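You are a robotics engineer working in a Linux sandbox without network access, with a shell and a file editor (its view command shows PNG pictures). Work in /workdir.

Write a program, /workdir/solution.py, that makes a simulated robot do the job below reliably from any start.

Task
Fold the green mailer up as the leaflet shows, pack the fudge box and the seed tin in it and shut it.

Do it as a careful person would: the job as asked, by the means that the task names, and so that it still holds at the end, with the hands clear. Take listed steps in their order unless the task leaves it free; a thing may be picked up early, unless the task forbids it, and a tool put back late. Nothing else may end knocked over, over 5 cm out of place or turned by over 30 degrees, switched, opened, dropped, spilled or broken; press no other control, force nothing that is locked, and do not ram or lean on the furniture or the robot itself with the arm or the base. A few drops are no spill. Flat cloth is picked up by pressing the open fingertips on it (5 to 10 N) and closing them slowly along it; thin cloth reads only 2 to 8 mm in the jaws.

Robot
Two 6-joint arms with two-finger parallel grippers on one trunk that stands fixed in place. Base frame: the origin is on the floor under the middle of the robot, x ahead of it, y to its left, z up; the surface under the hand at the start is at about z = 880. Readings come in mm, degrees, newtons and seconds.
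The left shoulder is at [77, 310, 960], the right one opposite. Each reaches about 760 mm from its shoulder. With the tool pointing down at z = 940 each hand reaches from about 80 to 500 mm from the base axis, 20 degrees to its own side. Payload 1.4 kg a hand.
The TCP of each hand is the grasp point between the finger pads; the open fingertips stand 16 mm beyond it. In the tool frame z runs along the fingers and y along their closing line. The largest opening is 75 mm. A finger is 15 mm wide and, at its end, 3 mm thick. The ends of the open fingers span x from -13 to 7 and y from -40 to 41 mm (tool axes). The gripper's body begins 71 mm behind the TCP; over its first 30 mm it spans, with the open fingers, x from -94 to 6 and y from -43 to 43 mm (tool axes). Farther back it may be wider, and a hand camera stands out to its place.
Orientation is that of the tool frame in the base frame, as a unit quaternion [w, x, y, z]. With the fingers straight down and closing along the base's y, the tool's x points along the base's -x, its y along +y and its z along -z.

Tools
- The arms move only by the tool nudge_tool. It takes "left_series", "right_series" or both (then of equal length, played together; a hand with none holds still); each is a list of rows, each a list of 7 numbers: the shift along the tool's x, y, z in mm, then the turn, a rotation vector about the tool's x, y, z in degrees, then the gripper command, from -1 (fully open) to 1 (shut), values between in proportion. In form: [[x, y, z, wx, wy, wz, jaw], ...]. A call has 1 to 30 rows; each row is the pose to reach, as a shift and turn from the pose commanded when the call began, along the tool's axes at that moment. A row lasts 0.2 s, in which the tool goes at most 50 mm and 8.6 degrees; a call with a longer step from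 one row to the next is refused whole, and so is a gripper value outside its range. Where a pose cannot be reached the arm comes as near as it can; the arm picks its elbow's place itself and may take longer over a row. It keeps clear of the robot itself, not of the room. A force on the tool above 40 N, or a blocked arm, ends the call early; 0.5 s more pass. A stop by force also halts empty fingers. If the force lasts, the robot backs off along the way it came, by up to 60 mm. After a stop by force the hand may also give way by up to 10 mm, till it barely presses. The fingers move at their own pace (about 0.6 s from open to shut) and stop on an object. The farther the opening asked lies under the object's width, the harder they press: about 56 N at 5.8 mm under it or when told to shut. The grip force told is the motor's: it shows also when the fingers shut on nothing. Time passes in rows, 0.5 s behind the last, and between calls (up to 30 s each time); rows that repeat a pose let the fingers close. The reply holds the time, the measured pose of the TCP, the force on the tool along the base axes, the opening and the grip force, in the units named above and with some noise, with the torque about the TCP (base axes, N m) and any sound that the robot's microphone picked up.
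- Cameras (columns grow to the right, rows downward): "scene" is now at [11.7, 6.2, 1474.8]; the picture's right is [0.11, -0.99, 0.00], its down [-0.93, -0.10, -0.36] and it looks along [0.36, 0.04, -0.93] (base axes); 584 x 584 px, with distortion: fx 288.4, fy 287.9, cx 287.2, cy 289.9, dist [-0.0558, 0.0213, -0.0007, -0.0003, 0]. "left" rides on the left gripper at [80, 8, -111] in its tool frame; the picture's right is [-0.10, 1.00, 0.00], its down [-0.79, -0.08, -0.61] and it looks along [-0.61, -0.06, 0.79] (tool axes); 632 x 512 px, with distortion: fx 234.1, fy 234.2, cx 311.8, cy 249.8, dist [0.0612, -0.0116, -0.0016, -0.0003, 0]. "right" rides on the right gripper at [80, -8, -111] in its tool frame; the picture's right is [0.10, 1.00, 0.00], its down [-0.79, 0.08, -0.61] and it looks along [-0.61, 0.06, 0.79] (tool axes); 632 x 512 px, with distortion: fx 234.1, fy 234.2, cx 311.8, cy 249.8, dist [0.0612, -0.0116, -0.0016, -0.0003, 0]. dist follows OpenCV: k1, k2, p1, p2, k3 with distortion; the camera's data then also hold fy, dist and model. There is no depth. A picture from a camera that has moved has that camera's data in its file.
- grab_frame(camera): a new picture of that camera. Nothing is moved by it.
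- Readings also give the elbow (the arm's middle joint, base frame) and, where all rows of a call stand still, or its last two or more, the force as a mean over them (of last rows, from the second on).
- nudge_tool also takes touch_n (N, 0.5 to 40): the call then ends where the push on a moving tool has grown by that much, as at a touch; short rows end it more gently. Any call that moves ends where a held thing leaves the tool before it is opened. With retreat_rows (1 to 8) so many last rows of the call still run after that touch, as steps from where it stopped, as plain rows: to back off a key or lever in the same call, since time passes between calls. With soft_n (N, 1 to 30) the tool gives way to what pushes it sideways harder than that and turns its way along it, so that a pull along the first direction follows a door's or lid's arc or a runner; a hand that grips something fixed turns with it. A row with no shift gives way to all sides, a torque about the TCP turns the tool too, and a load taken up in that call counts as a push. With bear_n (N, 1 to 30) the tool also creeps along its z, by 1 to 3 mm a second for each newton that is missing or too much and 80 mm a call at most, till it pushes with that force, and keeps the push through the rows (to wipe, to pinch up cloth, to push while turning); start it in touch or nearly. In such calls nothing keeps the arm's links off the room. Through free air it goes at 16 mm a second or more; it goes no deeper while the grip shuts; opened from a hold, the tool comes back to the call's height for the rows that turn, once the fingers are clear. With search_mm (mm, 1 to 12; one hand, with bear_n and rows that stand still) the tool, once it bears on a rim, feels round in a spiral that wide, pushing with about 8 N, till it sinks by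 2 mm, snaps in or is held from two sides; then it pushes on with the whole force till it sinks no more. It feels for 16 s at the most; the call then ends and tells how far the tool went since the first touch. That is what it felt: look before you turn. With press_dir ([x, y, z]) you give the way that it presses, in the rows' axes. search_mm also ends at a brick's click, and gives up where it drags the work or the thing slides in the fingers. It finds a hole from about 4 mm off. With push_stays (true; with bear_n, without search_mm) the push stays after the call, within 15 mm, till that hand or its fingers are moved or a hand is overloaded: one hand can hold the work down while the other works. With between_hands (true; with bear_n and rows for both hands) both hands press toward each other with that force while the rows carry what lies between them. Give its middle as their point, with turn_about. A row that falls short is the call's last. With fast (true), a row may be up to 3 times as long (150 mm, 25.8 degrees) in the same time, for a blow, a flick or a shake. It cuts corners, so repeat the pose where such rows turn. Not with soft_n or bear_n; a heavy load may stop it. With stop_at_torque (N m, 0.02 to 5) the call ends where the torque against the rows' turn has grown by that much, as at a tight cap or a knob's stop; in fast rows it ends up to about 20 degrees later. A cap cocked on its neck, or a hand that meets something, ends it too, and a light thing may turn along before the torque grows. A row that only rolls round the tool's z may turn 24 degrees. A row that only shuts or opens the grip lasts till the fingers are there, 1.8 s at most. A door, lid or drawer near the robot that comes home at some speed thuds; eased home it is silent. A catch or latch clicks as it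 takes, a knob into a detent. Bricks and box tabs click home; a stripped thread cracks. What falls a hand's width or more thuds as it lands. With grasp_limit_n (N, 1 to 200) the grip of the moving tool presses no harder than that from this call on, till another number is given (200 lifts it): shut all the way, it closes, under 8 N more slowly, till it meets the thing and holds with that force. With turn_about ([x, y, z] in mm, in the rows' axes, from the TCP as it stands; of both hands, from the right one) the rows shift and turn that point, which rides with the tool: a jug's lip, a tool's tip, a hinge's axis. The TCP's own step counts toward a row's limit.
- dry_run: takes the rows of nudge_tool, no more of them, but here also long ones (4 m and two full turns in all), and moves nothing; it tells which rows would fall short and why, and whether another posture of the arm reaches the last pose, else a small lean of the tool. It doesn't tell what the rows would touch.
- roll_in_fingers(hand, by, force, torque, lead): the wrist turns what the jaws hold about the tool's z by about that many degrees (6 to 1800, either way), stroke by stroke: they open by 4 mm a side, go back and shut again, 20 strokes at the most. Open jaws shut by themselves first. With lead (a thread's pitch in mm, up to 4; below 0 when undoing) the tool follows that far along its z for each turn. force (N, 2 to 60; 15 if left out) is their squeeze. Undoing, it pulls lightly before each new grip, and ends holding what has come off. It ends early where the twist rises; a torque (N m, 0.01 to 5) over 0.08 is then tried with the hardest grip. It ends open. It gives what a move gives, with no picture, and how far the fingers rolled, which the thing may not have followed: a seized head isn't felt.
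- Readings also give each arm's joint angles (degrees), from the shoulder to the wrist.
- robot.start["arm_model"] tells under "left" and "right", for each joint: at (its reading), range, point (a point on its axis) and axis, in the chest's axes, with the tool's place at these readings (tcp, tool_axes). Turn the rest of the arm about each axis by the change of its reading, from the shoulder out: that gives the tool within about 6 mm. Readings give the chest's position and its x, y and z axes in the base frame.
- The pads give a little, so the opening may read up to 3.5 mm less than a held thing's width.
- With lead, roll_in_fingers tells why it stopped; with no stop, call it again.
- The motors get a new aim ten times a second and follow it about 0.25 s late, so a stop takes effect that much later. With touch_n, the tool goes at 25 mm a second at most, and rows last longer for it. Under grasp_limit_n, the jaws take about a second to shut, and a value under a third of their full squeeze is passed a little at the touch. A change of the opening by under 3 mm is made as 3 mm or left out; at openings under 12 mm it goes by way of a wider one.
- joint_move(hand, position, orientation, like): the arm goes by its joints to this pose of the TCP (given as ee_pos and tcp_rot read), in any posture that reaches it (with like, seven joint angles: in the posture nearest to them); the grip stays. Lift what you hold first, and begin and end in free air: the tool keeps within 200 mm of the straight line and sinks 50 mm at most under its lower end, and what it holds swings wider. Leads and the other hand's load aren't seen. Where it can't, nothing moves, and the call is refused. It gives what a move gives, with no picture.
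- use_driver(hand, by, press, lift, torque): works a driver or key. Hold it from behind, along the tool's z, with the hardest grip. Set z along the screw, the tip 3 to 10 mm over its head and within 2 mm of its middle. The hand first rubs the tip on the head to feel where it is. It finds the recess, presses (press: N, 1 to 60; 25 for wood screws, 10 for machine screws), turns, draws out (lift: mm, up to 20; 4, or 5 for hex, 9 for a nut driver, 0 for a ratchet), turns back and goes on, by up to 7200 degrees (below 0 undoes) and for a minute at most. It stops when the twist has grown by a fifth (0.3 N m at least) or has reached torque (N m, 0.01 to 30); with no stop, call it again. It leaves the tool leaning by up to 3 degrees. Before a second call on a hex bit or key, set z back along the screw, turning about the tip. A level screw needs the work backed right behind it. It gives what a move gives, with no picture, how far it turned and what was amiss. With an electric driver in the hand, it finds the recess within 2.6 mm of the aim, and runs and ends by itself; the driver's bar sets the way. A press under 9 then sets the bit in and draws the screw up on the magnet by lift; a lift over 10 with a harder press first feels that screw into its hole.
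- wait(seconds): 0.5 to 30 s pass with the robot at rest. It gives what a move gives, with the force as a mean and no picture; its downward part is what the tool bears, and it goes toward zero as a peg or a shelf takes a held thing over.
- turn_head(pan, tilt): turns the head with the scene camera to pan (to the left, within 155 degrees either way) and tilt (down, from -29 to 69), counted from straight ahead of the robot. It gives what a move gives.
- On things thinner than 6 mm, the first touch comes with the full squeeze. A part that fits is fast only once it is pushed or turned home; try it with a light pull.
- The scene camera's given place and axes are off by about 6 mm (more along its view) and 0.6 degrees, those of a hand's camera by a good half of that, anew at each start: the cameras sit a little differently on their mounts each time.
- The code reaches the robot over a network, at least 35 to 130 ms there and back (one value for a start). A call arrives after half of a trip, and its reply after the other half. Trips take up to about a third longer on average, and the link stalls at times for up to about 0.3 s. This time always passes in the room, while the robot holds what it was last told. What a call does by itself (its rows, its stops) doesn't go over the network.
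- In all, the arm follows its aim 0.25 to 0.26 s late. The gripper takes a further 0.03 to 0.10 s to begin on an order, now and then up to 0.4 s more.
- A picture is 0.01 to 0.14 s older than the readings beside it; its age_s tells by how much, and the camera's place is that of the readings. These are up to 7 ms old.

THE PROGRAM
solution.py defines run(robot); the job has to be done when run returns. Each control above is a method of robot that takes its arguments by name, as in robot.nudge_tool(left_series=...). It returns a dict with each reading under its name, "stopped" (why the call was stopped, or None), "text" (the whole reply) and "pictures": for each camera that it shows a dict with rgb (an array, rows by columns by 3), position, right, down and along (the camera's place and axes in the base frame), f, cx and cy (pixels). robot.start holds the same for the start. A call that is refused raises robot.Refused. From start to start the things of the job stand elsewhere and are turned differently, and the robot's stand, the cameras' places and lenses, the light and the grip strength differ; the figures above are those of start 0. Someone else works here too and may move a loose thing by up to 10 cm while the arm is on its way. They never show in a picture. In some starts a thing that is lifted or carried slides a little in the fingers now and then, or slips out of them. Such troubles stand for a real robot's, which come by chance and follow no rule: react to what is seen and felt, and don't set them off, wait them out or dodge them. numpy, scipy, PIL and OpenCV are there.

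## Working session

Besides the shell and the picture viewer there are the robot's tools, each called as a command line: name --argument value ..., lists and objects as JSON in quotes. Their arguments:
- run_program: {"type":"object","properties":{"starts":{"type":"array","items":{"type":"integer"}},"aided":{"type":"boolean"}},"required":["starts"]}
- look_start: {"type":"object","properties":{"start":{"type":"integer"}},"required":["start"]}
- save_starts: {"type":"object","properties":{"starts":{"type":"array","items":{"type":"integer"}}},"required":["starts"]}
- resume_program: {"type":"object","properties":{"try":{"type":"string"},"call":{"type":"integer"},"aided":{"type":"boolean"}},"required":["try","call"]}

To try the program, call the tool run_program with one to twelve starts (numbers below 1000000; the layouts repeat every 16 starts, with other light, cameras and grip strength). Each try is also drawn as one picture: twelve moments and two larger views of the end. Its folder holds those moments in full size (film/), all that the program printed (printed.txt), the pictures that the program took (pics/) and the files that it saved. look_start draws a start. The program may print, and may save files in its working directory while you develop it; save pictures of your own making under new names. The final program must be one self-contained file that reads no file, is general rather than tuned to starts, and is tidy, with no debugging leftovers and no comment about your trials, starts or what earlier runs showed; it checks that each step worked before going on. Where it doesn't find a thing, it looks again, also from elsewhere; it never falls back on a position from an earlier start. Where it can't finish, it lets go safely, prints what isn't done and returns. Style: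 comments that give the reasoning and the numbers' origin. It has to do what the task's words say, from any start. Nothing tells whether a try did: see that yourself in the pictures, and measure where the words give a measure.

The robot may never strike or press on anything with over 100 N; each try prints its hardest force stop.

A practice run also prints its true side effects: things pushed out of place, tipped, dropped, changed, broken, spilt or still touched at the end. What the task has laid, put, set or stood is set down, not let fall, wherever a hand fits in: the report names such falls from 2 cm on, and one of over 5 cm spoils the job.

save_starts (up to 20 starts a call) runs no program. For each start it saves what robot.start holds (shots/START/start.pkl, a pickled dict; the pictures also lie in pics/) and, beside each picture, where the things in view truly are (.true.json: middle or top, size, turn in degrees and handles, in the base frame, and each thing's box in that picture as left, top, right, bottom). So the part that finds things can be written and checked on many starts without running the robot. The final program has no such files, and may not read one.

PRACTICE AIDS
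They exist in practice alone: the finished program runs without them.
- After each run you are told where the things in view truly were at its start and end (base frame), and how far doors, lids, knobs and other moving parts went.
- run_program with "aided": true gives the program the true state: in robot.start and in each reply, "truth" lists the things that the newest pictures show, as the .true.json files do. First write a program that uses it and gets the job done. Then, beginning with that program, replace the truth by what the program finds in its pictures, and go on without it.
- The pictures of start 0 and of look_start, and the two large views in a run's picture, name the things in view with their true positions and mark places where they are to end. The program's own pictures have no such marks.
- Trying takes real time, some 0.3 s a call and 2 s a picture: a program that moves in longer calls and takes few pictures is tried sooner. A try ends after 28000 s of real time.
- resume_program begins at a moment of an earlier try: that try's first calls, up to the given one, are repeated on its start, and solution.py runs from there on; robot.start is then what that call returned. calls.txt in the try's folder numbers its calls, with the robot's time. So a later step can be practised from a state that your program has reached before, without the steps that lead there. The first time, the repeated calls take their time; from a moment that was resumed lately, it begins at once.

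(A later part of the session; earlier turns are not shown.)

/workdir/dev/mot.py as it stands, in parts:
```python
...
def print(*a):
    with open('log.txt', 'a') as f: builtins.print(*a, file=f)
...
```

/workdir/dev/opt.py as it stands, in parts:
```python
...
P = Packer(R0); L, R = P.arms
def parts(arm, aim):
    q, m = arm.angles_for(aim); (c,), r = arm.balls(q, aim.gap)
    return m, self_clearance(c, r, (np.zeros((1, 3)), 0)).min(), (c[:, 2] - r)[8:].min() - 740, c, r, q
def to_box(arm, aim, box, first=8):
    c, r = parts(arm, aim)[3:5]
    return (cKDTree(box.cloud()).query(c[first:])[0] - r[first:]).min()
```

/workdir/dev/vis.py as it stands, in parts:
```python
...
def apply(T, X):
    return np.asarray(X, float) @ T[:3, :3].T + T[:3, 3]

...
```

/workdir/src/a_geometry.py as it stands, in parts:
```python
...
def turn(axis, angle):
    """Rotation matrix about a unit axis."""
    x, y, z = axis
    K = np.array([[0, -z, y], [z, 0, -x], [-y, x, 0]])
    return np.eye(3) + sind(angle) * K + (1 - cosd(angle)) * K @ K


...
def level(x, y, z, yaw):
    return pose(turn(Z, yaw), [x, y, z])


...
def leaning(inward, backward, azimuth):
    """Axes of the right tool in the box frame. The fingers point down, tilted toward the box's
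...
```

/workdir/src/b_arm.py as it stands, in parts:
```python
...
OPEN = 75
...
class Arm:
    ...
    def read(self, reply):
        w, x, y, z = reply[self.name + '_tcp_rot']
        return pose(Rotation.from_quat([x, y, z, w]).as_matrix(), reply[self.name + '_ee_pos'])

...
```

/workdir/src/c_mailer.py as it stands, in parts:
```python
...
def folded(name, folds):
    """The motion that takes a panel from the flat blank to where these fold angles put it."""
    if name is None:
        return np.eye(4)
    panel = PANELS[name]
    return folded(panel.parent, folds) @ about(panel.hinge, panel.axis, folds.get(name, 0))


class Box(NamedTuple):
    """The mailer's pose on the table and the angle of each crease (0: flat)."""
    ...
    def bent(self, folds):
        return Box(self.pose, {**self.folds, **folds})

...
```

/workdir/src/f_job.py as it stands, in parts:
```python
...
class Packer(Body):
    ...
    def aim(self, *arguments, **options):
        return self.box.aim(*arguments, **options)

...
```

```bash
cd /workdir/dev/old; for f in e16 e17 e18 e19 e20; do echo "#### $f"; cat $f.py; done | cut -c1-260
```

```text
#### e16

def run(robot):
    b = Bot(robot); M = mailer(b); W = Frame(M)
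    def fork(a, l, phi, off=0., w=25, u=-122): return M @ frames({'back': a, 'lid': l, 'wing L': w})['wing L'] @ ftip(tool([cosd(phi), sind(phi), 0], -V), [u, 212, off])
    roll = M @ about([108, 0, 0], V, 8) @ inv(M); A = b.at('right')
    entry = M @ ftip(rotv(V, 33) @ tool([cosd(15), sind(15), 0], -V), [-122, 212, 32])
    back = lambda T, d, up=0: pose(np.eye(3), [0, 0, up]) @ T @ pose(np.eye(3), [0, 0, -d])
    swing(b, left=(back(entry, 55, -15), J(40)))
    b.go(right=[roll @ A]); b.say('rolled', M); b.snap('left')
    b.go(left=[entry]); b.say('in', M, ['left'])
    zh = [0, -0.1, -1]
    b.go(right=[A], hold=1); b.go(right=[(A, J(35))], hold=1); b.say('unrolled', M)
    b.go(right=[W('right', [10, -35, 20], zh, U, 17.5), W('right', [10, -35, 1], zh, U, 17.5, F=[0, 0, -22])], left=[(entry, J(30))]); b.say('hold', M)
    b.snap('left')
    for a, l, phi in ((15, 8, 15), (28, 13, 8), (40, 15, -8), (52, 17, -22), (62, 19, -28)):
        b.go(left=[push('left', fork(a, l, phi, 13), 1.3 * (M[:3, :3] @ [0, -sind(a + l), cosd(a + l)]))], step=30); b.say(f'arc {a}', M, ['left'])
    b.go(left=[(fork(62, 19, -28), 1)], hold=1); b.say('pinched', M, ['left']); b.snap('left')
    for a, l, F in ((80, 10, [0, -2, 0]), (100, -5, [0, -4, -1]), (120, -25, [0, -3, -4]), (138, -45, [0, -2, -6])):
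        b.go(left=[push('left', fork(a, l, -28), M[:3, :3] @ F)], step=15); b.say(f'drive {a}', M)
    b.snap('left', 'scene')
#### e17

def run(robot):
    b = Bot(robot); M = mailer(b); W = Frame(M)
    def fork(a, l, phi, off=0., w=25, u=-122): return M @ frames({'back': a, 'lid': l, 'wing L': w})['wing L'] @ ftip(tool([cosd(phi), sind(phi), 0], -V), [u, 212, off])
    zh = [-0.35, -0.08, -1]
    b.go(right=[W('right', [20, -35, 20], zh, U, -17.5), W('right', [20, -35, 1], zh, U, -17.5, F=[0, 0, -22])], left=[(b.aim('left'), J(30))]); b.say('hold', M)
    b.snap('left')
    for a, l, phi in ((15, 8, 15), (28, 13, 8), (40, 15, -8), (52, 17, -22), (62, 19, -28)):
        b.go(left=[push('left', fork(a, l, phi, 13), 1.3 * (M[:3, :3] @ [0, -sind(a + l), cosd(a + l)]))], step=30); b.say(f'arc {a}', M, ['left'])
    b.go(left=[(fork(62, 19, -28), 1)], hold=1); b.say('pinched', M, ['left']); b.snap('left')
    for a, l, F in ((80, 10, [0, -2, 0]), (100, -5, [0, -4, -1]), (120, -25, [0, -3, -4]), (138, -45, [0, -2, -6])):
        b.go(left=[push('left', fork(a, l, -28), M[:3, :3] @ F)], step=15); b.say(f'drive {a}', M)
    b.snap('left', 'scene')
#### e18

def run(robot):
    b = Bot(robot); M = mailer(b); W = Frame(M)
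    def fork(a, l, phi, off=0., w=25, u=-122): return M @ frames({'back': a, 'lid': l, 'wing L': w})['wing L'] @ ftip(tool([cosd(phi), sind(phi), 0], -V), [u, 212, off])
    for a, l, F in ((95, -15, [0, -6, 0]), (100, -30, [0, -7, -2]), (120, -50, [0, -6, -6]), (138, -65, [0, -4, -10])):
        b.go(left=[push('left', fork(a, l, -28), M[:3, :3] @ F)], step=15); b.say(f'drive {a} {l}', M); print(b.r['left_ft_torque'], rvec(inv(b.aim('left'))[:3,:3] @ b.at('left')[:3,:3]))
    b.snap('left')
    b.call('wait', seconds=4); b.say('held', M, ['left'])
    b.go(left=[fork(110, -40, -28), fork(85, -20, -28)], step=15); b.say('back', M, ['left'])
    b.go(left=[(fork(85, -20, -28), -1)], hold=2); b.say('open', M, ['left'])
    b.snap('left')
#### e19

def run(robot):
    b = Bot(robot); M = mailer(b); L = lambda *a, **k: P('left', M, *a, **k); R = lambda *a, **k: P('right', M, *a, **k)
    ol, oh = (55, 15, -45), (-30, 10, -105)
    def lid(a, l, u=-100, off=-7, F=0): return L(apply(frames({'back': a, 'lid': l})['lid'], [u, 205, off]), ol, F * np.array([0, -sind(a + l), cosd(a + l)]))
    b.go(left=[lid(70, 5, -185), lid(35, 0, -185, -25), lid(35, 0, -110, -20)], step=30); b.say('under', M, ['left'])
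    for a, l in ((55, 6), (80, 8), (100, 11), (120, 13), (130, 14), (138, 15)):
        b.go(left=[lid(a, l, F=1.5)], step=30); b.say(f'arc {a}', M, ['left'])
    b.snap('left'); b.call('wait', seconds=4); b.say('held', M)
    b.go(left=[lid(a, 5) for a in (120, 100, 80, 55)], step=20); b.say('back', M, ['left']); b.snap('left')
#### e20

def run(robot):
    b = Bot(robot); M = mailer(b); L = lambda *a, **k: P('left', M, *a, **k); R = lambda *a, **k: P('right', M, *a, **k)
    def ear(sg, th, r=45, off=7, F=0., z=32):
        d = np.array([-cosd(th), -sg * sind(th), 0]); n = np.array([-sind(th), sg * cosd(th), 0]); t = np.clip(th / 110, 0, 1)
        o = (50, 10, -110) if sg < 0 else (55 - 10 * t, 25 * t, -60 - 50 * t)
        return L(np.array([-105, sg * 70, z]) + r * d + off * n, o, -F * n)
    b.go(left=[L([-190, 146, 112], (55, 15, -45)), ear(1, -25, 85), ear(1, -25)], step=30); b.say('behind', M, ['left'])
    for th in (45, 90, 120, 145):
        b.go(left=[ear(1, t, F=1) for t in range(th - 30, th + 1, 15)], step=30); b.say(f'back ear {th}', M, ['left'])
    b.snap('left'); b.call('wait', seconds=1.5); b.say('held', M, ['left'])
    b.go(left=[ear(1, t) for t in (130, 110, 90, 70, 50)], step=30); b.say('released', M, ['left'])
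    b.go(left=[L([-190, 0, 40], (50, 10, -110)), ear(-1, -20, 90), ear(-1, -20)], step=30); b.say('in front', M, ['left'])
    for th in (45, 90, 120, 145):
        b.go(left=[ear(-1, t, F=1) for t in range(th - 30, th + 1, 15)], step=30); b.say(f'front ear {th}', M, ['left'])
    b.snap('left'); b.call('wait', seconds=1.5); b.say('held', M, ['left'])
    b.go(left=[ear(-1, t) for t in (130, 110, 90, 70, 50)] + [L([-190, -20, 80], (50, 10, -110))], step=30); b.say('released', M, ['left']); b.snap('left')
```

```bash
cd /workdir; dev/lg runs/059_start0 230 | grep -v 'travel:\|feel_table' | head -70
```

```text
runs/059_start0
CAL [-0.2, 0.0, 0.2, 0.3, 0.4, 2.8, -0.4, -0.4, 0.9, 1.5, 1.6, 2.6, -0.3, 0.3, 0.2] [-0.6, 0.4, -0.4, -0.8, -2.2, -1.2, 0.5, 0.4, -0.9, -3.6, -0.5, 5.3, -0.1, -0.0, -0.1] [ 0.4 -0.2  0.7  0.   0.   0.7]
== 0 raise the front wall from call 28 t=37
   look 33 approach moved[-0.6  0.2  0. ] err[-0.2  0.   0.7] 7s
[34 50] raise_front:1135 l[-6 83 2] d[6 3 4] F[0 -1 26] w0.0 M[352 92 742]-76
[40 56] raise_front:1138 r[39 -98 5] d[-1 9 1] F[2 -2 2] w75.0
[41 58] raise_front:1140 l[-6 80 2] d[6 6 4] F[1 4 26] w0.0 r[39 -89 7] d[0 -4 -4] F[6 -11 11] w75.0
[42 62] raise_front:1143 r[40 -57 115] d[-2 -5 -2] F[1 -9 0] w75.0 M[362 95 776]-75/31 LOW=4 BA=31 FR=6 ROW=3
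[43 64] raise_front:1146 r[38 -91 10] d[1 1 0] F[1 -6 3] w75.0 M[353 92 746]-75/4 LOW=1 BA=4 FR=1 ROW=1
[44 66] raise_front:1148 r[38 -87 12] d[0 -6 -2] F[-2 -4 -2] w75.0
[45 67] raise_front:1149 l[-12 61 8] d[4 4 3] F[-3 2 24] w45.7
[46 69] raise_front:1150 l[-13 56 1] d[21 6 9] F[-10 6 34] w45.9 M[354 92 741]-75 BA=7 FR=13
[47 71] raise_front:1151 r[42 -69 48] d[-3 -15 -2] F[0 -5 -4] w67.3 M[354 91 741]-75 FR=49
[48 78] raise_front:1153 l[-13 58 -1] d[21 4 8] F[-8 2 32] w46.2 r[34 -9 36] d[5 0 -4] F[-1 -6 12] w22.3 LFE=-33 RFE=-33 BA=2 FR=148
[49 79] raise_front:1153 l[-13 58 -1] d[21 4 8] F[-8 2 32] w46.2 r[34 -9 35] d[5 0 -4] F[-1 -5 12] w22.3
[50 82] raise_front:1156 r[39 -74 98] d[0 -1 1] F[1 -2 -2] w22.3 LFE=-15 RFE=-15 FR=85
[51 83] raise_front:1158 l[7 62 55] d[1 -1 2] F[2 3 -3] w46.2 M[355 91 748]-75/6 BA=6
   look 56 step moved[2.8 1.3 0.9] err[ 0.9 -1.4  0.6] TILT=6/0 FR=85/85 BA=6/6 RFE=-1/-15 8s
== 1 raise the back wall from call 56 t=87
   look 60 approach moved[-1.1 -0.1 -0.1] err[-0.2 -1.5  0.5] TILT=6/0 RFE=-4/-15 7s
[61 92] pinch:978<hold_front r[129 -44 44] d[0 1 -1] F[0 1 1] w2.2 M[356 91 748]-75/6 FR=82
[62 94] hold_front:1051<slide r[75 -69 33] d[0 1 -1] F[3 -2 2] w2.2 M[354 130 742]-90/1 FR=87
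[63 94] hold_front:1052<slide r[76 -69 30] d[-1 1 0] F[0 0 11] w2.2 M[354 130 742]-90
[64 96] release:839<slide r[102 -70 87] d[1 0 1] F[-3 1 -1] w38.2 M[354 130 749]-90/6
   look 69 approach moved[-0.8 -2.2 -0.5] err[-0.8 -1.2 -0.5] TILT=6/0 RFE=-6/-15 7s
[71 105] raise_back:1191 r[56 -36 -3] d[-11 4 8] F[4 -1 26] w0.0 M[354 130 741]-90
[72 110] raise_back:1192 l[-98 106 137] d[-2 2 2] F[-1 4 -2] w0.0 M[360 126 741]-94 LW=31
[73 112] raise_back:1194 l[-106 192 73] d[-1 1 -2] F[0 -1 2] w0.0 LI=-2
[74 113] raise_back:1196 r[46 -31 78] d[-1 -1 2] F[0 0 -3] w0.0 M[359 124 747]-94/4
[76 116] raise_back:1191 r[188 -35 -1] d[-10 3 6] F[2 1 27] w0.0 M[359 124 742]-94
[77 123] raise_back:1192 l[-100 -36 101] d[0 3 3] F[1 1 1] w0.0
[78 124] raise_back:1192 l[-100 -36 101] d[0 3 3] F[-1 0 1] w0.0
[79 127] raise_back:1194 l[-100 156 114] d[0 1 -1] F[2 -5 1] w0.0
[80 128] raise_back:1196 r[179 -31 77] d[-1 -1 3] F[-1 0 -3] w0.0 M[359 123 748]-94/5
[81 130] raise_back:1198 l[-168 127 163] d[1 0 3] F[-2 3 -1] w0.0
   look 86 step moved[ 8.   4.2 -3.4] err[ 0.4 -2.   0.1] TILT=5/0 BA=6/6 LI=-2/-2 LW=31/31 6s
   look 91 approach moved[-0.5  1.5 -0. ] err[-0.1 -0.5  0.1] TILT=6/0 5s
[93 143] raise_back:1191 r[56 -36 -3] d[-11 4 8] F[4 -1 28] w0.0 M[359 123 741]-94
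[94 147] raise_back:1192 l[-100 107 137] d[0 1 3] F[-2 4 -2] w0.0 M[361 121 741]-95 LW=36
[95 149] raise_back:1194 l[-106 192 73] d[-1 1 -2] F[1 -4 2] w0.0 M[361 122 741]-95
[96 151] raise_back:1196 r[46 -31 77] d[-1 -1 3] F[0 0 -1] w0.0 M[361 120 747]-95/5
[98 154] raise_back:1191 r[189 -34 -1] d[-11 2 6] F[2 -1 26] w0.0 M[360 120 742]-95 FR=85
[99 160] raise_back:1192 l[-101 -35 102] d[1 2 2] F[0 0 1] w0.0
[100 162] raise_back:1192 l[-101 -35 102] d[1 2 2] F[1 0 1] w0.0
[101 165] raise_back:1194 l[-99 156 113] d[-1 1 0] F[2 -5 1] w0.0
[102 166] raise_back:1196 r[179 -31 79] d[-1 -1 1] F[0 0 -2] w0.0 M[360 119 748]-95/6
[103 167] raise_back:1198 l[-167 128 163] d[0 0 2] F[1 -1 -2] w0.0
   look 108 step moved[ 4.9  0.3 -0.9] err[ 0.9 -1.5  0.2] TILT=5/0 BA=6/7 LI=-2/-2 LW=36/36 6s
   look 113 approach moved[-0.6  1.2 -0. ] err[ 0.3 -0.3  0.1] TILT=6/0 5s
[115 182] raise_back:1191 r[56 -37 -3] d[-11 5 8] F[4 -1 28] w0.0 M[360 118 741]-95
[116 186] raise_back:1192 l[-99 106 138] d[-1 2 1] F[-2 4 -2] w0.0 M[361 117 741]-95
[117 188] raise_back:1194 l[-107 191 74] d[0 1 -3] F[-1 0 0] w0.0
[118 189] raise_back:1196 r[46 -33 78] d[-1 1 2] F[0 2 -2] w0.0 M[360 115 747]-95/5
[120 193] raise_back:1191 r[189 -35 -1] d[-11 3 6] F[3 -1 27] w0.0 M[360 115 742]-95
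[121 199] raise_back:1192 l[-100 -36 102] d[0 2 3] F[0 1 2] w0.0
[122 201] raise_back:1192 l[-100 -36 102] d[0 2 3] F[1 1 1] w0.0
[123 204] raise_back:1194 l[-100 157 115] d[0 1 -2] F[2 -6 1] w0.0
[124 205] raise_back:1196 r[179 -32 79] d[-1 0 1] F[1 0 -4] w0.0 M[360 114 748]-95/5
[125 206] raise_back:1198 l[-168 126 161] d[1 2 4] F[0 0 -2] w0.0
   look 130 step moved[ 5.3 -1.3 -0.1] err[ 0.6 -2.   0.1] TILT=5/0 BA=6/6 LI=-1/-1 LW=37/38 7s
FAILED <run_path>.Trouble: it did not work in three goes ['step:911']
```

```bash
cd /workdir/dev/old; grep -n -i "back'" p*.py e2[124].py e11.py | cut -c1-280 | head -50; ls ../../runs | tail -8; ls ../../runs/059_start0 ../../runs/059_start0/film | head -40
```

```text
p1.py:8:        Ts = [M @ frames({'back':a,'lid':l,'wing L':25})['wing L'] @ G for a,l in path]
p10.py:2:def onflap(u,lid,flap,d,off): return apply(frames({'back':89,'lid':lid,'flap':flap})['flap'],[u,261.5+d,-off])+[0,0,1.45]
p10.py:8:    print('backstop',h); r=search(h,[Stage([0,73,35],{**BOX,**Wg,'flap':80,'lid':l},('back',)) for l in (0,70)],Ms,range(-60,61,10),range(-60,1,10),range(-180,180,15),top=3)
p12.py:4:Fl=lambda f: pose(np.eye(3),[0,0,1.45])@frames({'back':89,'flap':f})['flap']
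p13.py:2:BOX={'front':88,'back':89}
p13.py:7:  print('backstop',h); r=search(h,[Stage([s*65,72,40],{**BOX,**Wg,'flap':70,'lid':l},('back',)) for l in (0,70)],Ms,[-s*x for x in range(30,71,10)],range(-40,1,10),range(-180,180,20),top=3)
p2.py:3:print(touches('right', at(r,'right'), M, {'front':83,'back':100.4,'lid':.8}, 35, 40))
p2.py:5:print(touches('right', at(r,'right'), M, {'front':83,'back':103.1,'lid':-4.5}, 35, 40))
p2.py:9:    T = W('right',p,z,x); print(p, np.round(chk('right',[T])[:3]), touches('right',T,M,{'front':83,'back':135,'lid':15},0,15))
p2.py:14:        ang={'front':83,'back':a,'lid':l,'wing L':max(tilt,20)}
p3.py:6:    ang={'front':83,'back':a,'lid':l,'wing L':w}
p4.py:3:  st=[Stage(p,{'front':83,'back':a,'lid':l},('base','outer R')) for a,l in ((0,0),(90,10),(110,12),(124,14),(136,15))]
p5.py:7:print(np.array([apply(inv(M) @ T, [0,0,16]) for T in Ts])); print(sweep('left', Ts, [0]*12, M, {'back':59.6,'wing L':23}))
p6.py:4:    ang={'front':84,'back':bw,'wing L':20,'back ear L':max(th,0)}
p7.py:7:      ang={'front':83,'back':76,'wing L':22,'back ear L':77,'front ear L':77}
p7.py:9:      T2=M@about([0,66.5,1.5],U,15)@inv(M)@H([105,v0,z0],(0,lv,-90)); ang.update({'back':91,'back ear L':90,'front ear L':90})
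p8.py:4:    out=[]; s=-SIDE[h]; c='L' if h=='left' else 'R'; name=('front' if sg<0 else 'back')+' ear '+c
p8.py:8:        a={'front':84,'back':76,'wing L':19,name:max(th,0)}
p9.py:3:BOX={'front':88,'back':89}
p9.py:5:def onlid(a,s,d,lid=0): return apply(frames({'back':90,'lid':lid})['lid'],[a,131.5+s,d])+[0,0,1.45]
e22.py:4:    def lid(a, l, u=-100, off=-7, F=0): return L(apply(frames({'back': a, 'lid': l})['lid'], [u, 205, off]), (55, 15, -45), F * np.array([0, -sind(a + l), cosd(a + l)]))
e22.py:6:    b.go(left=[lid(a, 5) for a in (120, 100, 80, 60)] + [lid(60, 5, -190)], step=20); b.say('back', M, ['left'])
e24.py:4:    def lid(a, l, u=-100, v=205, off=-7, F=0, o=(55, 15, -45)): return L(apply(frames({'back': a, 'lid': l})['lid'], [u, v, off]), o, F * np.array([0, -sind(a + l), cosd(a + l)]))
e24.py:10:    b.go(left=[wall(140), lid(125, 3, -90, 165, o=(48, 12, -45))] + [lid(a, 3) for a in (110, 90, 70)] + [lid(70, 3, -190)], step=25); b.say('back', M, ['left'])
e11.py:19:        b.go(right=way[::-2], step=25); b.say('back', M, ['right'])
058_start0
058_start11
058_start4
058_start5
059_start0
059_start13
059_start4
059_start8
../../runs/059_start0:
calls.txt
film
film.png
log.txt
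looks.pkl
pics
printed.txt
solution.py
state.pkl

../../runs/059_start0/film:
00_0s.png
01_18s.png
02_37s.png
03_54s.png
04_78s.png
05_89s.png
06_110s.png
07_130s.png
08_147s.png
09_171s.png
10_199s.png
11_210s.png
```

```bash
cd /workdir/dev/old; for f in e15 e21 e22 e23 e24; do echo "#### $f"; cat $f.py; done | cut -c1-280
```

```text
#### e15

def run(robot):
    b = Bot(robot); M = mailer(b); W = Frame(M); zp = [0, 0.1, -1]
    b.go(left=[W('left', [-70, 20, 15], [0.8, 0, -1], -U), W('left', [-150, 60, 110], [0.3, 0, -1], -U)],
         right=[W('right', [50, -100, 80], -Z, U), W('right', [30, -72, 80], zp, U, w=40)], step=25)
    b.go(right=[W('right', [30, -68, 30], zp, U)]); b.go(right=[W('right', [30, -68, 30], zp, U, w=0)]); b.say('pinched', M, ['right'])
    G = flat_pose(335, 130, -85, 740.)
    b.go(right=[Frame(G)('right', [30, -68, 30], zp, U)], step=15); b.say('moved', G, ['right'])
    b.go(right=[Frame(G)('right', [30, -68, 30], zp, U, w=30)]); b.go(right=[Frame(G)('right', [30, -72, 85], zp, U)]); b.say('off', G, ['right'])
    M = mailer(b); W = Frame(M)
    zh = [0, 0.15, -1]; zl = [0, -sind(6), -cosd(6)]; y = -37.5
    Q = lambda v, z, F=None: W('left', [-114, v, z], zl, U, y, F)
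    swing(b, right=(W('right', [30, -35, 90], zh, U), 1), left=(Q(259, 40), -1))
    b.go(right=[W('right', [30, -35, 8], zh, U), W('right', [30, -35, 1], zh, U, F=[0, 0, -20])], left=[Q(259, 5), Q(259, -6)], step=15); b.say('hold', M, ['right'])
    say = lambda l: b.say(l, M, ['left'], y)
    say('down'); z0 = where(b, 'left', M, y)[2]; b.snap('left')
    b.go(left=[Q(252, z0, [0, -1, -4]), Q(252, z0, [0, -5, -5])], step=6); say('edge')
    v0 = where(b, 'left', M, y)[1]
    for a in (5, 15, 25, 35):
        w = a * 0.4
        b.go(left=[Q(v0 - 65 * (1 - cosd(w)) - 120 * (1 - cosd(w + a)), z0 + 65 * sind(w) + 120 * sind(w + a), [0, -4 * cosd(a), -4 * sind(a)])], step=10); say('up')
    b.snap('left')
#### e21

def run(robot):
    b = Bot(robot); M = mailer(b); L = lambda *a, **k: P('left', M, *a, **k); R = lambda *a, **k: P('right', M, *a, **k)
    op = (0, 6, 0)
    b.go(right=[back(b.at('right'), 0, 100)], step=40)
    swing(b, right=(R([55, -72, 85], op), J(40)))
    b.go(right=[R([55, -68, 28], op), R([55, -68, 28], op, w=0)], step=25, hold=2); b.say('pinched', M, ['right'])
    M = flat_pose(400, 115, -90, 740.)
    def ear(sg, th, r=45, off=7, F=0., z=32):
        d = np.array([-cosd(th), -sg * sind(th), 0]); n = np.array([-sind(th), sg * cosd(th), 0])
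        return L(np.array([-105, sg * 70, z]) + r * d + off * n, (50, 10, -110), -F * n)
    b.go(right=[R([55, -68, 28], op), R([55, -68, 28], op, [0, 0, -6])], left=[L([-200, -40, 60], (50, 10, -110)), ear(-1, -15, 90)], step=20); b.say('moved', M)
    M = mailer(b)
    b.go(left=[ear(-1, -15)] + [ear(-1, t, F=1) for t in range(0, 151, 15)], step=30); b.say('front ear', M, ['left'])
    def jaws(I, O, F=None):
        I, O = np.array(I, float), np.array(O, float); w = np.linalg.norm(I - O); lam = np.degrees(np.arctan2(I[1] - O[1], O[0] - I[0]))
        return one((I + O) / 2, lam, F, w)
    def one(c, lam, F=None, w=0.):
        p = [-c[0], -20, c[1]]; T = M @ ftip(rotv(V, -lam) @ orient(0, 12, -90), p)
        if F is not None: T = loaded('left', T, M[:3, :3] @ [-F[0], 0, F[1]], apply(M, p))
        return T, J(w)
    b.go(left=[ear(-1, t) for t in (130, 110, 90, 70, 50)] + [L([-200, -20, 50], (50, 10, -110)), one((270, 30), 55), one((265, 6), 55)], step=30); b.say('released', M, ['left'])
    A = b.at('right'); A[2, 3] += 1
    b.go(right=[M @ about([108, 0, 0], V, 7) @ inv(M) @ A]); b.say('rolled', M, ['right'])
    b.go(left=[one((226, 6), 55)]); b.say('in', M, ['left'])
    arc = lambda t, r=112: (108.4 + r * cosd(t) + 4 * sind(t), 1.5 + r * sind(t) - 4 * cosd(t))
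    b.go(right=[loaded('right', A, [0, 0, -8], A[:3, 3])], left=[one(arc(12), 55)]); b.say('unrolled', M)
    for ts in ((25, 40), (55, 70), (85, 98)):
        b.go(left=[one(arc(t), 55 - max(t - 60, 0) / 4, (-sind(t), cosd(t))) for t in ts], step=30); b.say(f'side {ts}', M, ['left'])
    b.snap('left')
    for I, O, F in (((90, 110), (132, 66), (-1.5, 0)), ((73, 100), (118, 56), (-1.5, -1)), ((60, 76), (111, 43), (0, -2)), ((63, 45), (110, 25), (0, -2)), ((80, 26), (110, 19), (0, -1))):
        b.go(left=[jaws(I, O, F)], step=12); b.say(f'roll {I}', M, ['left'])
    b.snap('left')
    b.go(left=[one((105, 20), 0, None, 11)], step=8, hold=1); b.say('closed', M, ['left'])
    b.go(left=[one((105, 20), 0, None, 0)], hold=2); b.say('squeezed', M, ['left']); b.snap('left')
    b.go(left=[one((100, 20), 0, None, 40), one((100, 90), 0, None, 40)], hold=1); b.say('off', M, ['left']); b.snap('left')
#### e22

def run(robot):
    b = Bot(robot); M = mailer(b); L = lambda *a, **k: P('left', M, *a, **k); R = lambda *a, **k: P('right', M, *a, **k)
    def lid(a, l, u=-100, off=-7, F=0): return L(apply(frames({'back': a, 'lid': l})['lid'], [u, 205, off]), (55, 15, -45), F * np.array([0, -sind(a + l), cosd(a + l)]))
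    b.call('wait', seconds=12); b.say('held', M, [])
    b.go(left=[lid(a, 5) for a in (120, 100, 80, 60)] + [lid(60, 5, -190)], step=20); b.say('back', M, ['left'])
    b.go(right=[back(b.at('right'), 0, 100)], step=40)
    pinch(b, 'right', M)
    M = flat_pose(390, 115, -90, 740.); K = Side('right', M)
    b.go(right=[K([72, -68, 28], PINCH), K([72, -68, 28], PINCH, [0, 0, -6])], step=12); b.say('moved', M, ['right']); M = mailer(b)
    ears(b, 'left', M, (4, 1)); side(b, 'left', mailer(b))
#### e23

def run(robot):
    b = Bot(robot); M = mailer(b); K = Side('left', M); H = Side('right', M); EAR = (0, 29, -90)
    b.go(left=[K([175, 15, 95], (20, 29, -90), w=45), K([110, 15, 85], EAR, w=45), K([110, 25, 25], EAR, w=45)], step=30)
    b.go(left=[K([107, 25, 25], EAR, w=0)], hold=3); b.say('ear pinched', M, ['left'])
    A = M @ about([0, 66.5, 1.5], U, 15) @ inv(M) @ K([105, 25, 25], EAR)
    b.go(left=[A, push('left', A, [0, 0, -15])], right=[H([72, -68, 28], PINCH, w=0)] * 3 + [H([72, -68, 28], PINCH, w=40)] * 2 + [H([92, -73, 85], PINCH, w=40)], step=30, turn=6); b.say('upright', M)
    ears(b, 'right', M, (0.5, 0.5)); M = mailer(b); H = Side('right', M); h = 'right'
    def one(c, lam, F=(0, 0), w=0.): return H([c[0], -15, c[1]], rotv(V, -lam) @ orient(0, 12, -90), [F[0], 0, F[1]], w=w)
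    def jaws(I, O, F):
        I, O = np.array(I, float), np.array(O, float)
        return one((I + O) / 2, np.degrees(np.arctan2(I[1] - O[1], O[0] - I[0])), F, np.linalg.norm(I - O))
    b.go(right=[one((270, 60), 50), one((265, 30), 50)], step=30)
    b.go(left=[A, M @ about([-108, 0, 0], V, -13) @ inv(M) @ A], hold=1); b.say('rolled', M)
    b.go(right=[one((222, 30), 50)]); b.say('under', M, [h])
    arc = lambda t, r=112: (108.4 + r * cosd(t) + 4 * sind(t), 1.5 + r * sind(t) - 4 * cosd(t))
    b.go(left=[A, push('left', A, [0, 0, -15])], right=[one(arc(t), 50 - max(t - 80, 0) / 4, (-sind(t), cosd(t))) for t in (20, 30, 40, 55, 70, 85, 98)], step=30); b.say('side up', M)
    for I, O, F in (((73, 100), (118, 56), (-1.5, -1)), ((60, 76), (111, 43), (0, -2)), ((60, 60), (111, 33), (0, -2)), ((63, 45), (110, 25), (0, -2)), ((80, 26), (110, 19), (0, -1))):
        stop = b.go(**{h: [jaws(I, O, F)]}, step=12); b.say(f'roll {I}', M, [h])
        if b.ang.get(h + ' inner wall', 0) - b.ang.get(h + ' wall top', 0) > 50: b.snap(h); return
    b.snap(h)
    b.go(**{h: [one((105, 20), 0, w=11)]}, step=8, hold=1); b.say('closed', M, [h])
    b.go(**{h: [one((105, 20), 0, w=0)]}, hold=2); b.say('squeezed', M, [h]); b.snap(h)
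    b.go(**{h: [one((100, 20), 0, w=40), one((100, 90), 0, w=40)]}, hold=1); b.say('off', M, [h]); b.snap(h)
#### e24

def run(robot):
    b = Bot(robot); M = mailer(b); L = lambda *a, **k: P('left', M, *a, **k); b.loud = True
    def lid(a, l, u=-100, v=205, off=-7, F=0, o=(55, 15, -45)): return L(apply(frames({'back': a, 'lid': l})['lid'], [u, v, off]), o, F * np.array([0, -sind(a + l), cosd(a + l)]))
    def wall(a, F=0): return lid(a, 0, -80, 120, -7, F, (40, 10, -45))
    b.go(left=[lid(138, 8, -90, 165, F=2, o=(48, 12, -45)), wall(140, 3)], step=25); b.say('on wall', M, ['left'])
    b.go(left=[wall(150, 3.5)], step=10); b.say('150', M, ['left'])
    b.go(left=[wall(160, 4)], step=10, hold=5); b.say('160', M, ['left']); b.snap('left'); b.say('seen', M, [])
    b.loud = False
    b.go(left=[wall(140), lid(125, 3, -90, 165, o=(48, 12, -45))] + [lid(a, 3) for a in (110, 90, 70)] + [lid(70, 3, -190)], step=25); b.say('back', M, ['left'])
    b.go(right=[back(b.at('right'), 0, 100)], step=40)
    pinch(b, 'right', M)
    M = flat_pose(390, 115, -90, 740.); K = Side('right', M)
    b.go(right=[K([72, -68, 28], PINCH), K([72, -68, 28], PINCH, [0, 0, -6])], step=12); b.say('moved', M, ['right']); M = mailer(b)
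    ears(b, 'left', M, (0.5, 0.5)); side(b, 'left', mailer(b))
```

View /workdir/runs/059_start0/film/06_110s.png

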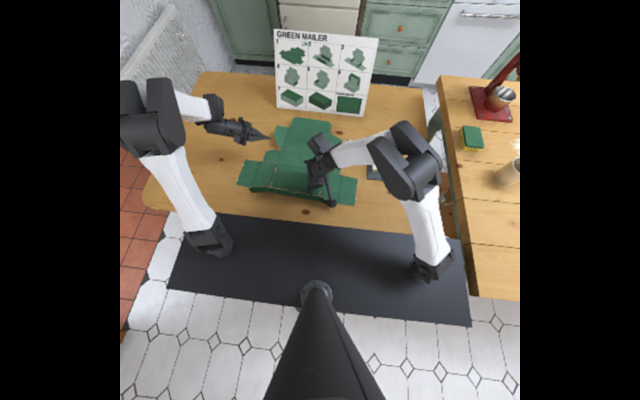

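```bash
cd /workdir/dev; cat opt.py core.py ed.py lg; cat o14.py | head -40; cat fake.py | head -80
```

```text
exec(open('core.py').read())
class R0: start = start_of(0)
P = Packer(R0); L, R = P.arms
def parts(arm, aim):
    q, m = arm.angles_for(aim); (c,), r = arm.balls(q, aim.gap)
    return m, self_clearance(c, r, (np.zeros((1, 3)), 0)).min(), (c[:, 2] - r)[8:].min() - 740, c, r, q
def to_box(arm, aim, box, first=8):
    c, r = parts(arm, aim)[3:5]
    return (cKDTree(box.cloud()).query(c[first:])[0] - r[first:]).min()
import glob, json, pickle, time, os
from PIL import Image
for f in sorted(glob.glob('/workdir/src/[a-z]_*.py')): exec(compile(open(f).read(), f, 'exec'))
np.set_printoptions(precision=1, suppress=True, linewidth=220)
def pic(path):
    d = json.load(open(path[:-4] + '.json')); d['rgb'] = np.array(Image.open(path).convert('RGB')); return d
def start_of(st): return pickle.load(open(f'/workdir/shots/{st}/start.pkl', 'rb'))
NAMES = {'front wall': 'front', 'back wall': 'back', 'lid': 'lid', 'tuck flap': 'flap'}
for w in ('left', 'right'):
    NAMES.update({f'{w} {k}': f'{w} {k}' for k in ('front ear', 'back ear', 'outer wall', 'wall top', 'inner wall')}); NAMES[f'{w} lid wing'] = f'{w} wing'
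def overlay(view, box, path=None):
    im = cv2.resize(view.rgb.astype(np.uint8), None, fx=2, fy=2, interpolation=cv2.INTER_CUBIC)
    for F, p in zip(box.frames(), PANELS.values()):
        cv2.polylines(im, [np.round((view.project(apply(F, p.rim)) * 2 + .5) * 8).astype(np.int32)], True, (255, 255, 255), 1, cv2.LINE_AA, 3)
    for q in view.outline(box, 3)[2]: cv2.circle(im, tuple(np.round(q * 2 + .5).astype(int).tolist()), 2, (255, 0, 255), -1)
    if path: Image.fromarray(im).save(path)
    return im
def sub(p, *pairs):
    p = '/workdir/src/' + {'a': 'a_geometry', 'b': 'b_arm', 'c': 'c_mailer', 'd': 'd_vision', 'e': 'e_motion', 'f': 'f_job'}[p] + '.py' if len(p) == 1 else p
    s = open(p).read()
    for a, b in zip(pairs[::2], pairs[1::2]):
        if isinstance(a, tuple):
            assert s.count(a[0]) == 1, (a[0], s.count(a[0]))
            i = s.index(a[0]); j = s.index(a[1], i); s = s[:i] + b + s[j:]
        else:
            assert s.count(a) == 1, (a, s.count(a)); s = s.replace(a, b)
    open(p, 'w').write(s)
#!/bin/bash
d=${1:-$(ls -d /workdir/runs/* | tail -1)}; echo $d; cut -c1-${2:-230} $d/log.txt
exec(open('opt.py').read())
from multiprocessing import Pool
import sys
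LAY = {0:(352,92,-76),1:(369,151,-92),2:(428,110,-31),3:(331,84,-59),4:(484,166,-62),6:(430,118,-112),7:(334,149,-77),10:(365,118,-105),11:(336,166,-106),12:(440,82,-68),13:(466,216,-88),14:(367,2,-93),15:(346,95,-83),
 5:(310,138,-79), 8:(329,183,-98), '5b':(322,140,-72), '8b':(337,183,-103)}
def one_finger(arm, point, side, gap, posture, pitch, force):
    lean, azimuth, yaw = posture
    jaws = turn(Z, yaw) @ turn(U, pitch)
    return P.aim(arm, point + side * gap / 2 * jaws[:, 1] + 7 * sind(lean) * Z, jaws @ leaning(lean, 0, azimuth), gap, force)
def on_arc(how, angle, force=10, off=0, drop=0, hinge=-66.5):
    arm, u, (lean, az, p0) = how; posture = lean, az, 4
    radius = np.interp(angle, [40, 80], [131 + hinge, 53])
    point = np.array([u, hinge - radius * cosd(angle) - off, radius * sind(angle) - drop])
    toward = np.array([0, sind(max(angle, 90)), cosd(max(angle, 90))])
    pitch = np.interp(angle, [50, 150], [p0, 25])
    return one_finger(arm, point, 1, np.interp(angle, [33, 68], [OPEN, 22]), posture, pitch, force * toward)
def hold(arm, u, posture, pitch, gap=46, against=0):
    return one_finger(arm, np.array([u, 86 - gap * (pitch > 0), CARD - 1.5]), np.sign(pitch), gap, posture, pitch, (0, -against, -22))
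def one(st):
    P.box = Box(level(*LAY[st][:2], 740, LAY[st][2]), {}); F = {}; H = {}
    for arm in (L, R):
        for u, (lean, az), yaw in product((-70, 40, 85), ((28, 180), (40, 180), (45, 180), (14, 0), (14, 180)), (6, 14, 22)):
            how = arm, u, (lean, az, yaw)
            ps = [parts(arm, on_arc(how, *a)) for a in ((0, 0, 10, -45), (0, 0, 10, 5), (32, 10, 0, 0, 66.5), (36,), (68, 7), (110, 7), (155, 11))]
            w = np.min([p[:3] for p in ps], 0) - [5, 0, 0]
            if w.min() > -5: F[arm.name[0], u, lean, az, yaw] = (w, ps)
        for u, (lean, az), yaw in product((90, 0, -45), ((40, 180), (45, 180)), (-25, 0, 25)):
            aims = [hold(arm, u, (lean, az, yaw), *a) for a in ((8,), (-12, 0, 2), (-5, 0), (3,))]; ps = [parts(arm, a) for a in aims + [aims[2].withdrawn(0, 45)]]
            w = np.min([p[:3] for p in ps], 0) - [5, 0, 0]
            if w.min() > -3: H[arm.name[0], u, lean, az, yaw] = (w, ps)
    res = {}
    def room(ps, p):
        c = np.vstack([p[3] for p in ps]); r = np.concatenate([p[4] for p in ps])
        return (np.linalg.norm(c[:, None] - p[3], axis=2) - r[:, None] - p[4]).min() - 38
    for f, (wf, ps) in F.items():
        for h, (wh, p) in H.items():
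            if h[0] == f[0] or not 0 <= h[1] + f[1] <= 45: continue
            res[f, h] = min(min(room(ps[3:4], p[0]), room(ps[4:], p[3])), room(ps[:3], p[2]), wf.min(), wh.min())
    return res
if __name__ == '__main__':
"""Reach check: the job on a perfect kinematic robot.  fake.py [-v] starts..."""
exec(open('core.py').read())
import sys, traceback
from multiprocessing import Pool
LOUD = '-v' in sys.argv
def things(st):
    tr = json.load(open(glob.glob(f'/workdir/shots/{st}/pics/*scene.true.json')[0])); tr = tr if isinstance(tr, list) else tr['things']; return {t['name']: t for t in tr}
class Robot:
    class Refused(Exception): pass
    def __init__(s, st): s.start = start_of(st); s.t = 0
    def nudge_tool(s, fast=False, grasp_limit_n=None, **k):
        for name, rows in k.items():
            P = [np.eye(4)] + [from_six(np.array(r[:6])) for r in rows]
            worst = np.max([apart(A, B) for A, B in zip(P, P[1:])], 0) / (3 if fast else 1)
            if (worst > [50, 8.6]).any() or max(abs(r[6]) for r in rows) > 1: OUT.append(f'   ROW TOO LONG {caller()} {worst} {max(abs(r[6]) for r in rows)}')
        s.t += len(rows) * .2 + .6
        return dict(s.start, stopped=None, text='', left_width=5, right_width=5)
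    def joint_move(s, **k): return dict(s.start)
def caller():
    f = sys._getframe(1); chain = []
    while f and f.f_code.co_name != 'one':
        if f.f_code.co_name not in ('play', 'move', 'step', '<lambda>', 'nudge_tool'): chain.append(f'{f.f_code.co_name}:{f.f_lineno}')
        f = f.f_back
    return '<'.join(chain[:3])
class Fake(Packer):
    def look(s): s.seen = s.box.folds
    def view(s, arm=None): return None
    def lag(s, arm): s.nl = getattr(s, "nl", 0) + 1; return Z * 2.5 * (s.nl % 3 == 0)
    def width(s, arm): return 50 if arm.aim.gap == 0 and 'pack' in caller() else max(arm.aim.gap, 2)
    def push_blank(s):
        look = s.look
        def moved():
            look()
            if 'approach' not in caller(): s.box = Box(level(*{310: (322, 140, 740, -72), 329: (337, 183, 740, -103)}[round(s.box.pose[0, 3])]), {})
        s.look = moved; super().push_blank(); del s.look
    def find(s, name): return s.goods[name]
    def play(s, rows, **o):
        n = max(map(len, rows.values())); res = []
        for k in range(n):
            st = {a: rows[a][min(k, len(rows[a]) - 1)] if a in rows else a.aim for a in s.arms}; B = {}; r = {}
            for a, aim in st.items(): q, m = a.angles_for(aim); (c,), rad = a.balls(q, aim.gap); B[a] = (c, rad); r[a.name[0] + 'joint'] = m; r[a.name[0] + 'table'] = (c[:, 2] - rad)[8:].min() - 740
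            for a in rows: r[a.name[0] + 'plate'] = self_clearance(*B[a], (np.zeros((1, 3)), 0)).min()
            r['arms'] = (np.linalg.norm(B[s.left][0][:, None] - B[s.right][0], axis=2) - B[s.left][1][:, None] - B[s.right][1]).min() - 38
            res.append({k: v for k, v in r.items() if k == 'arms' or k[0] in [a.name[0] for a in rows]})
        low = {k: round(min(r[k] for r in res)) for k in res[0]}; low = {k: v for k, v in low.items() if v < LIMIT}
        if low: OUT.append(f'   {caller()} {low}')
        return super().play(rows, **o)
    def free_site(s, *a, **k):
        site = super().free_site(*a, **k); OUT.append(f'   site {site[:2, 3]} {yaw_of(site):.0f}'); return site
LIMIT = 8 if LOUD else 2
def one(st):
    global OUT, find_good
    OUT = [f'#### {st}']; T = things(st); p = Fake(Robot(st)); m = T['green mailer']; t0 = time.time()
    p.goods = {n: level(*T[n]['centre'], T[n]['yaw']) for n in GOODS}; find_good = lambda v, n, near, half: p.goods[n]
    blank = Box(level(*m['centre'][:2], 740, m['yaw']), {})
    v = View(start_of(st)['pictures']['scene'])
    v.pose = blank.pose @ inv(search_box(v, blank, 40, np.arange(-4, 5), 3)[1].pose) @ v.pose
    p.table = Table(v, blank)
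    fs = glob.glob(f'/workdir/runs/*_start{st}/state.pkl'); tb = [d[0]['table'] for d in (pickle.load(open(f, 'rb')) for f in sorted(fs) if f > '/workdir/runs/048') if 0 in d]
    if tb: p.table.centre, p.table.map = tb[-1][0], tb[-1][1].astype(np.float32)
    else: p.table.map[:] = 50
    if st in (3, 8) and not tb: p.table.map[:, p.table.COUNT + int((662 - blank.pose[0, 3]) / 4):] = 0
    try:
        for a in p.arms: p.park(a)
        p.box = blank
        if '-c' in sys.argv:
            for a in p.arms:
                for aim in p.viewpoints(a): p.travel(a, aim)
                p.park(a)
        for what, action, done in p.steps():
            action()
            for a in p.arms: p.watch(a)
            if LOUD: OUT.append(f'  {what} t={p.robot.t:.0f}')
    except Exception as e: OUT.append(f'   FAILED {e!r} {[f"{f.name}:{f.lineno}" for f in traceback.extract_tb(e.__traceback__)][1:]}')
    OUT[0] += f' t={p.robot.t:.0f} cpu={time.time() - t0:.0f}'
    return '\n'.join(OUT)
if __name__ == '__main__':
    with Pool(os.cpu_count()) as pool:
        for o in pool.imap(one, [int(a) for a in sys.argv[1:] if a[0] != '-']): print(o)
```

```bash
cd /workdir/dev; export OMP_NUM_THREADS=1 OPENBLAS_NUM_THREADS=1; cat > o17.py <<'E'
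exec(open('opt.py').read())
def axes_of(heading, pitch, roll):
    # right-hand convention: pointing inward (-u), turned toward +v by heading, pitched down; y up at roll 0
    return turn(Z, -heading) @ turn(V, -pitch) @ turn(U, roll) @ np.array([-V, Z, -U]).T
print(np.linalg.det(axes_of(0,0,0)), axes_of(30,25,0).round(2), leaning(60,45,-60).round(2))
def finger(angle, h, p, r, u=92, v=222, gap=OPEN):
    ax = axes_of(h, p, r); pt = apply(folded('lid', {'back': angle, 'lid': angle / 10}), (u, v, -2))
    return P.aim(L, pt + gap / 2 * ax[:, 1], ax, gap)
for site in ((355,130,-90),(330,130,-90),(375,130,-90)):
  P.box = Box(level(*site[:2], 740, site[2]), {})
  for angle, u in ((2,175),(2,92),(30,92),(50,92),(72,92),(100,92),(130,92)):
    out = []
    for h, p, r in product((0, 15, 30, 45), (25,), (0, 30, 60, 90)):
        if r > angle + 10 or r < angle - 70: continue
        a = finger(angle, h, p, r, u); m, pl, tb, c, rad, q = parts(L, a)
        out.append(f'{h},{r}:{m:.0f}/{tb:.0f}/{to_box(L, a, P.box.bent({"front":85,"back":max(angle,7),"lid":angle/10,"left wing":25})):.0f}')
    print(site, angle, u, ' '.join(out))
E
python3 o17.py
```

```text
1.0 [[-0.5 -0.4 -0.8]
 [-0.9  0.2  0.5]
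 [ 0.   0.9 -0.4]] [[-0.5 -0.4 -0.8]
 [-0.9  0.2  0.5]
 [ 0.   0.9 -0.5]]
(355, 130, -90) 2 175 0,0:-55/39/71 15,0:-10/35/71 30,0:26/34/68 45,0:34/34/64
(355, 130, -90) 2 92 0,0:-33/36/8 15,0:17/34/14 30,0:30/34/9 45,0:42/34/7
(355, 130, -90) 30 92 0,0:-20/108/14 0,30:-10/97/18 15,0:24/110/19 15,30:24/98/20 30,0:30/111/23 30,30:31/98/25 45,0:42/111/27 45,30:44/98/30
(355, 130, -90) 50 92 0,0:-13/153/26 0,30:1/141/25 0,60:8/102/23 15,0:23/153/20 15,30:24/141/20 15,60:24/102/20 30,0:30/154/21 30,30:31/141/23 30,60:32/102/25 45,0:41/154/25 45,30:43/141/30 45,60:46/103/35
(355, 130, -90) 72 92 0,30:7/169/34 0,60:11/130/31 15,30:23/169/26 15,60:24/130/24 30,30:30/170/24 30,60:31/131/25 45,30:42/170/30 45,60:36/131/33
(355, 130, -90) 100 92 0,30:14/170/47 0,60:15/131/44 0,90:-1/106/37 15,30:23/170/38 15,60:23/131/37 15,90:23/107/34 30,30:29/170/35 30,60:30/132/35 30,90:24/108/34 45,30:25/171/27 45,60:20/132/28 45,90:14/108/28
(355, 130, -90) 130 92 0,60:25/89/57 0,90:-9/64/52 15,60:23/89/49 15,90:23/64/47 30,60:13/89/33 30,90:6/65/30 45,60:1/90/19 45,90:-5/66/16
(330, 130, -90) 2 175 0,0:-40/38/73 15,0:4/34/77 30,0:25/34/68 45,0:34/34/64
(330, 130, -90) 2 92 0,0:-17/35/11 15,0:24/34/14 30,0:30/34/9 45,0:42/34/7
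(330, 130, -90) 30 92 0,0:-10/110/18 0,30:5/98/20 15,0:23/110/19 15,30:24/98/20 30,0:30/111/23 30,30:31/98/25 45,0:41/111/27 45,30:44/98/30
(330, 130, -90) 50 92 0,0:2/153/26 0,30:7/141/25 0,60:12/102/23 15,0:23/153/21 15,30:24/141/20 15,60:24/102/20 30,0:29/154/21 30,30:31/141/23 30,60:32/102/25 45,0:41/154/26 45,30:43/141/30 45,60:41/103/35
(330, 130, -90) 72 92 0,30:10/170/34 0,60:13/130/31 15,30:23/170/26 15,60:23/131/25 30,30:30/170/24 30,60:31/131/25 45,30:36/170/30 45,60:31/132/33
(330, 130, -90) 100 92 0,30:15/170/47 0,60:16/131/44 0,90:-4/107/38 15,30:23/170/38 15,60:23/132/37 15,90:23/107/34 30,30:28/171/35 30,60:27/132/35 30,90:20/108/34 45,30:20/171/27 45,60:16/133/28 45,90:9/109/28
(330, 130, -90) 130 92 0,60:23/89/57 0,90:-13/64/53 15,60:23/89/49 15,90:17/65/47 30,60:10/90/33 30,90:3/66/30 45,60:-2/91/19 45,90:-8/67/16
(375, 130, -90) 2 175 0,0:-68/40/69 15,0:-22/35/67 30,0:26/34/68 45,0:35/34/64
(375, 130, -90) 2 92 0,0:-46/37/7 15,0:5/34/14 30,0:30/34/9 45,0:42/34/7
(375, 130, -90) 30 92 0,0:-33/106/13 0,30:-16/95/19 15,0:17/110/19 15,30:24/98/20 30,0:30/111/23 30,30:31/98/25 45,0:42/111/27 45,30:44/98/30
(375, 130, -90) 50 92 0,0:-14/150/17 0,30:-8/141/25 0,60:4/102/23 15,0:23/153/20 15,30:24/141/20 15,60:24/102/20 30,0:30/154/21 30,30:31/141/23 30,60:32/102/25 45,0:41/154/25 45,30:44/141/30 45,60:46/103/35
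(375, 130, -90) 72 92 0,30:4/169/33 0,60:8/130/31 15,30:24/169/26 15,60:24/130/24 30,30:30/169/24 30,60:32/131/25 45,30:43/170/30 45,60:41/131/32
(375, 130, -90) 100 92 0,30:13/170/47 0,60:15/131/44 0,90:0/106/37 15,30:23/170/38 15,60:23/131/36 15,90:23/107/34 30,30:29/170/34 30,60:30/132/35 30,90:27/108/33 45,30:29/170/27 45,60:24/132/28 45,90:17/108/28
(375, 130, -90) 130 92 0,60:25/88/57 0,90:-7/64/52 15,60:23/89/49 15,90:23/64/47 30,60:16/89/33 30,90:9/65/30 45,60:4/90/18 45,90:-2/66/15
```

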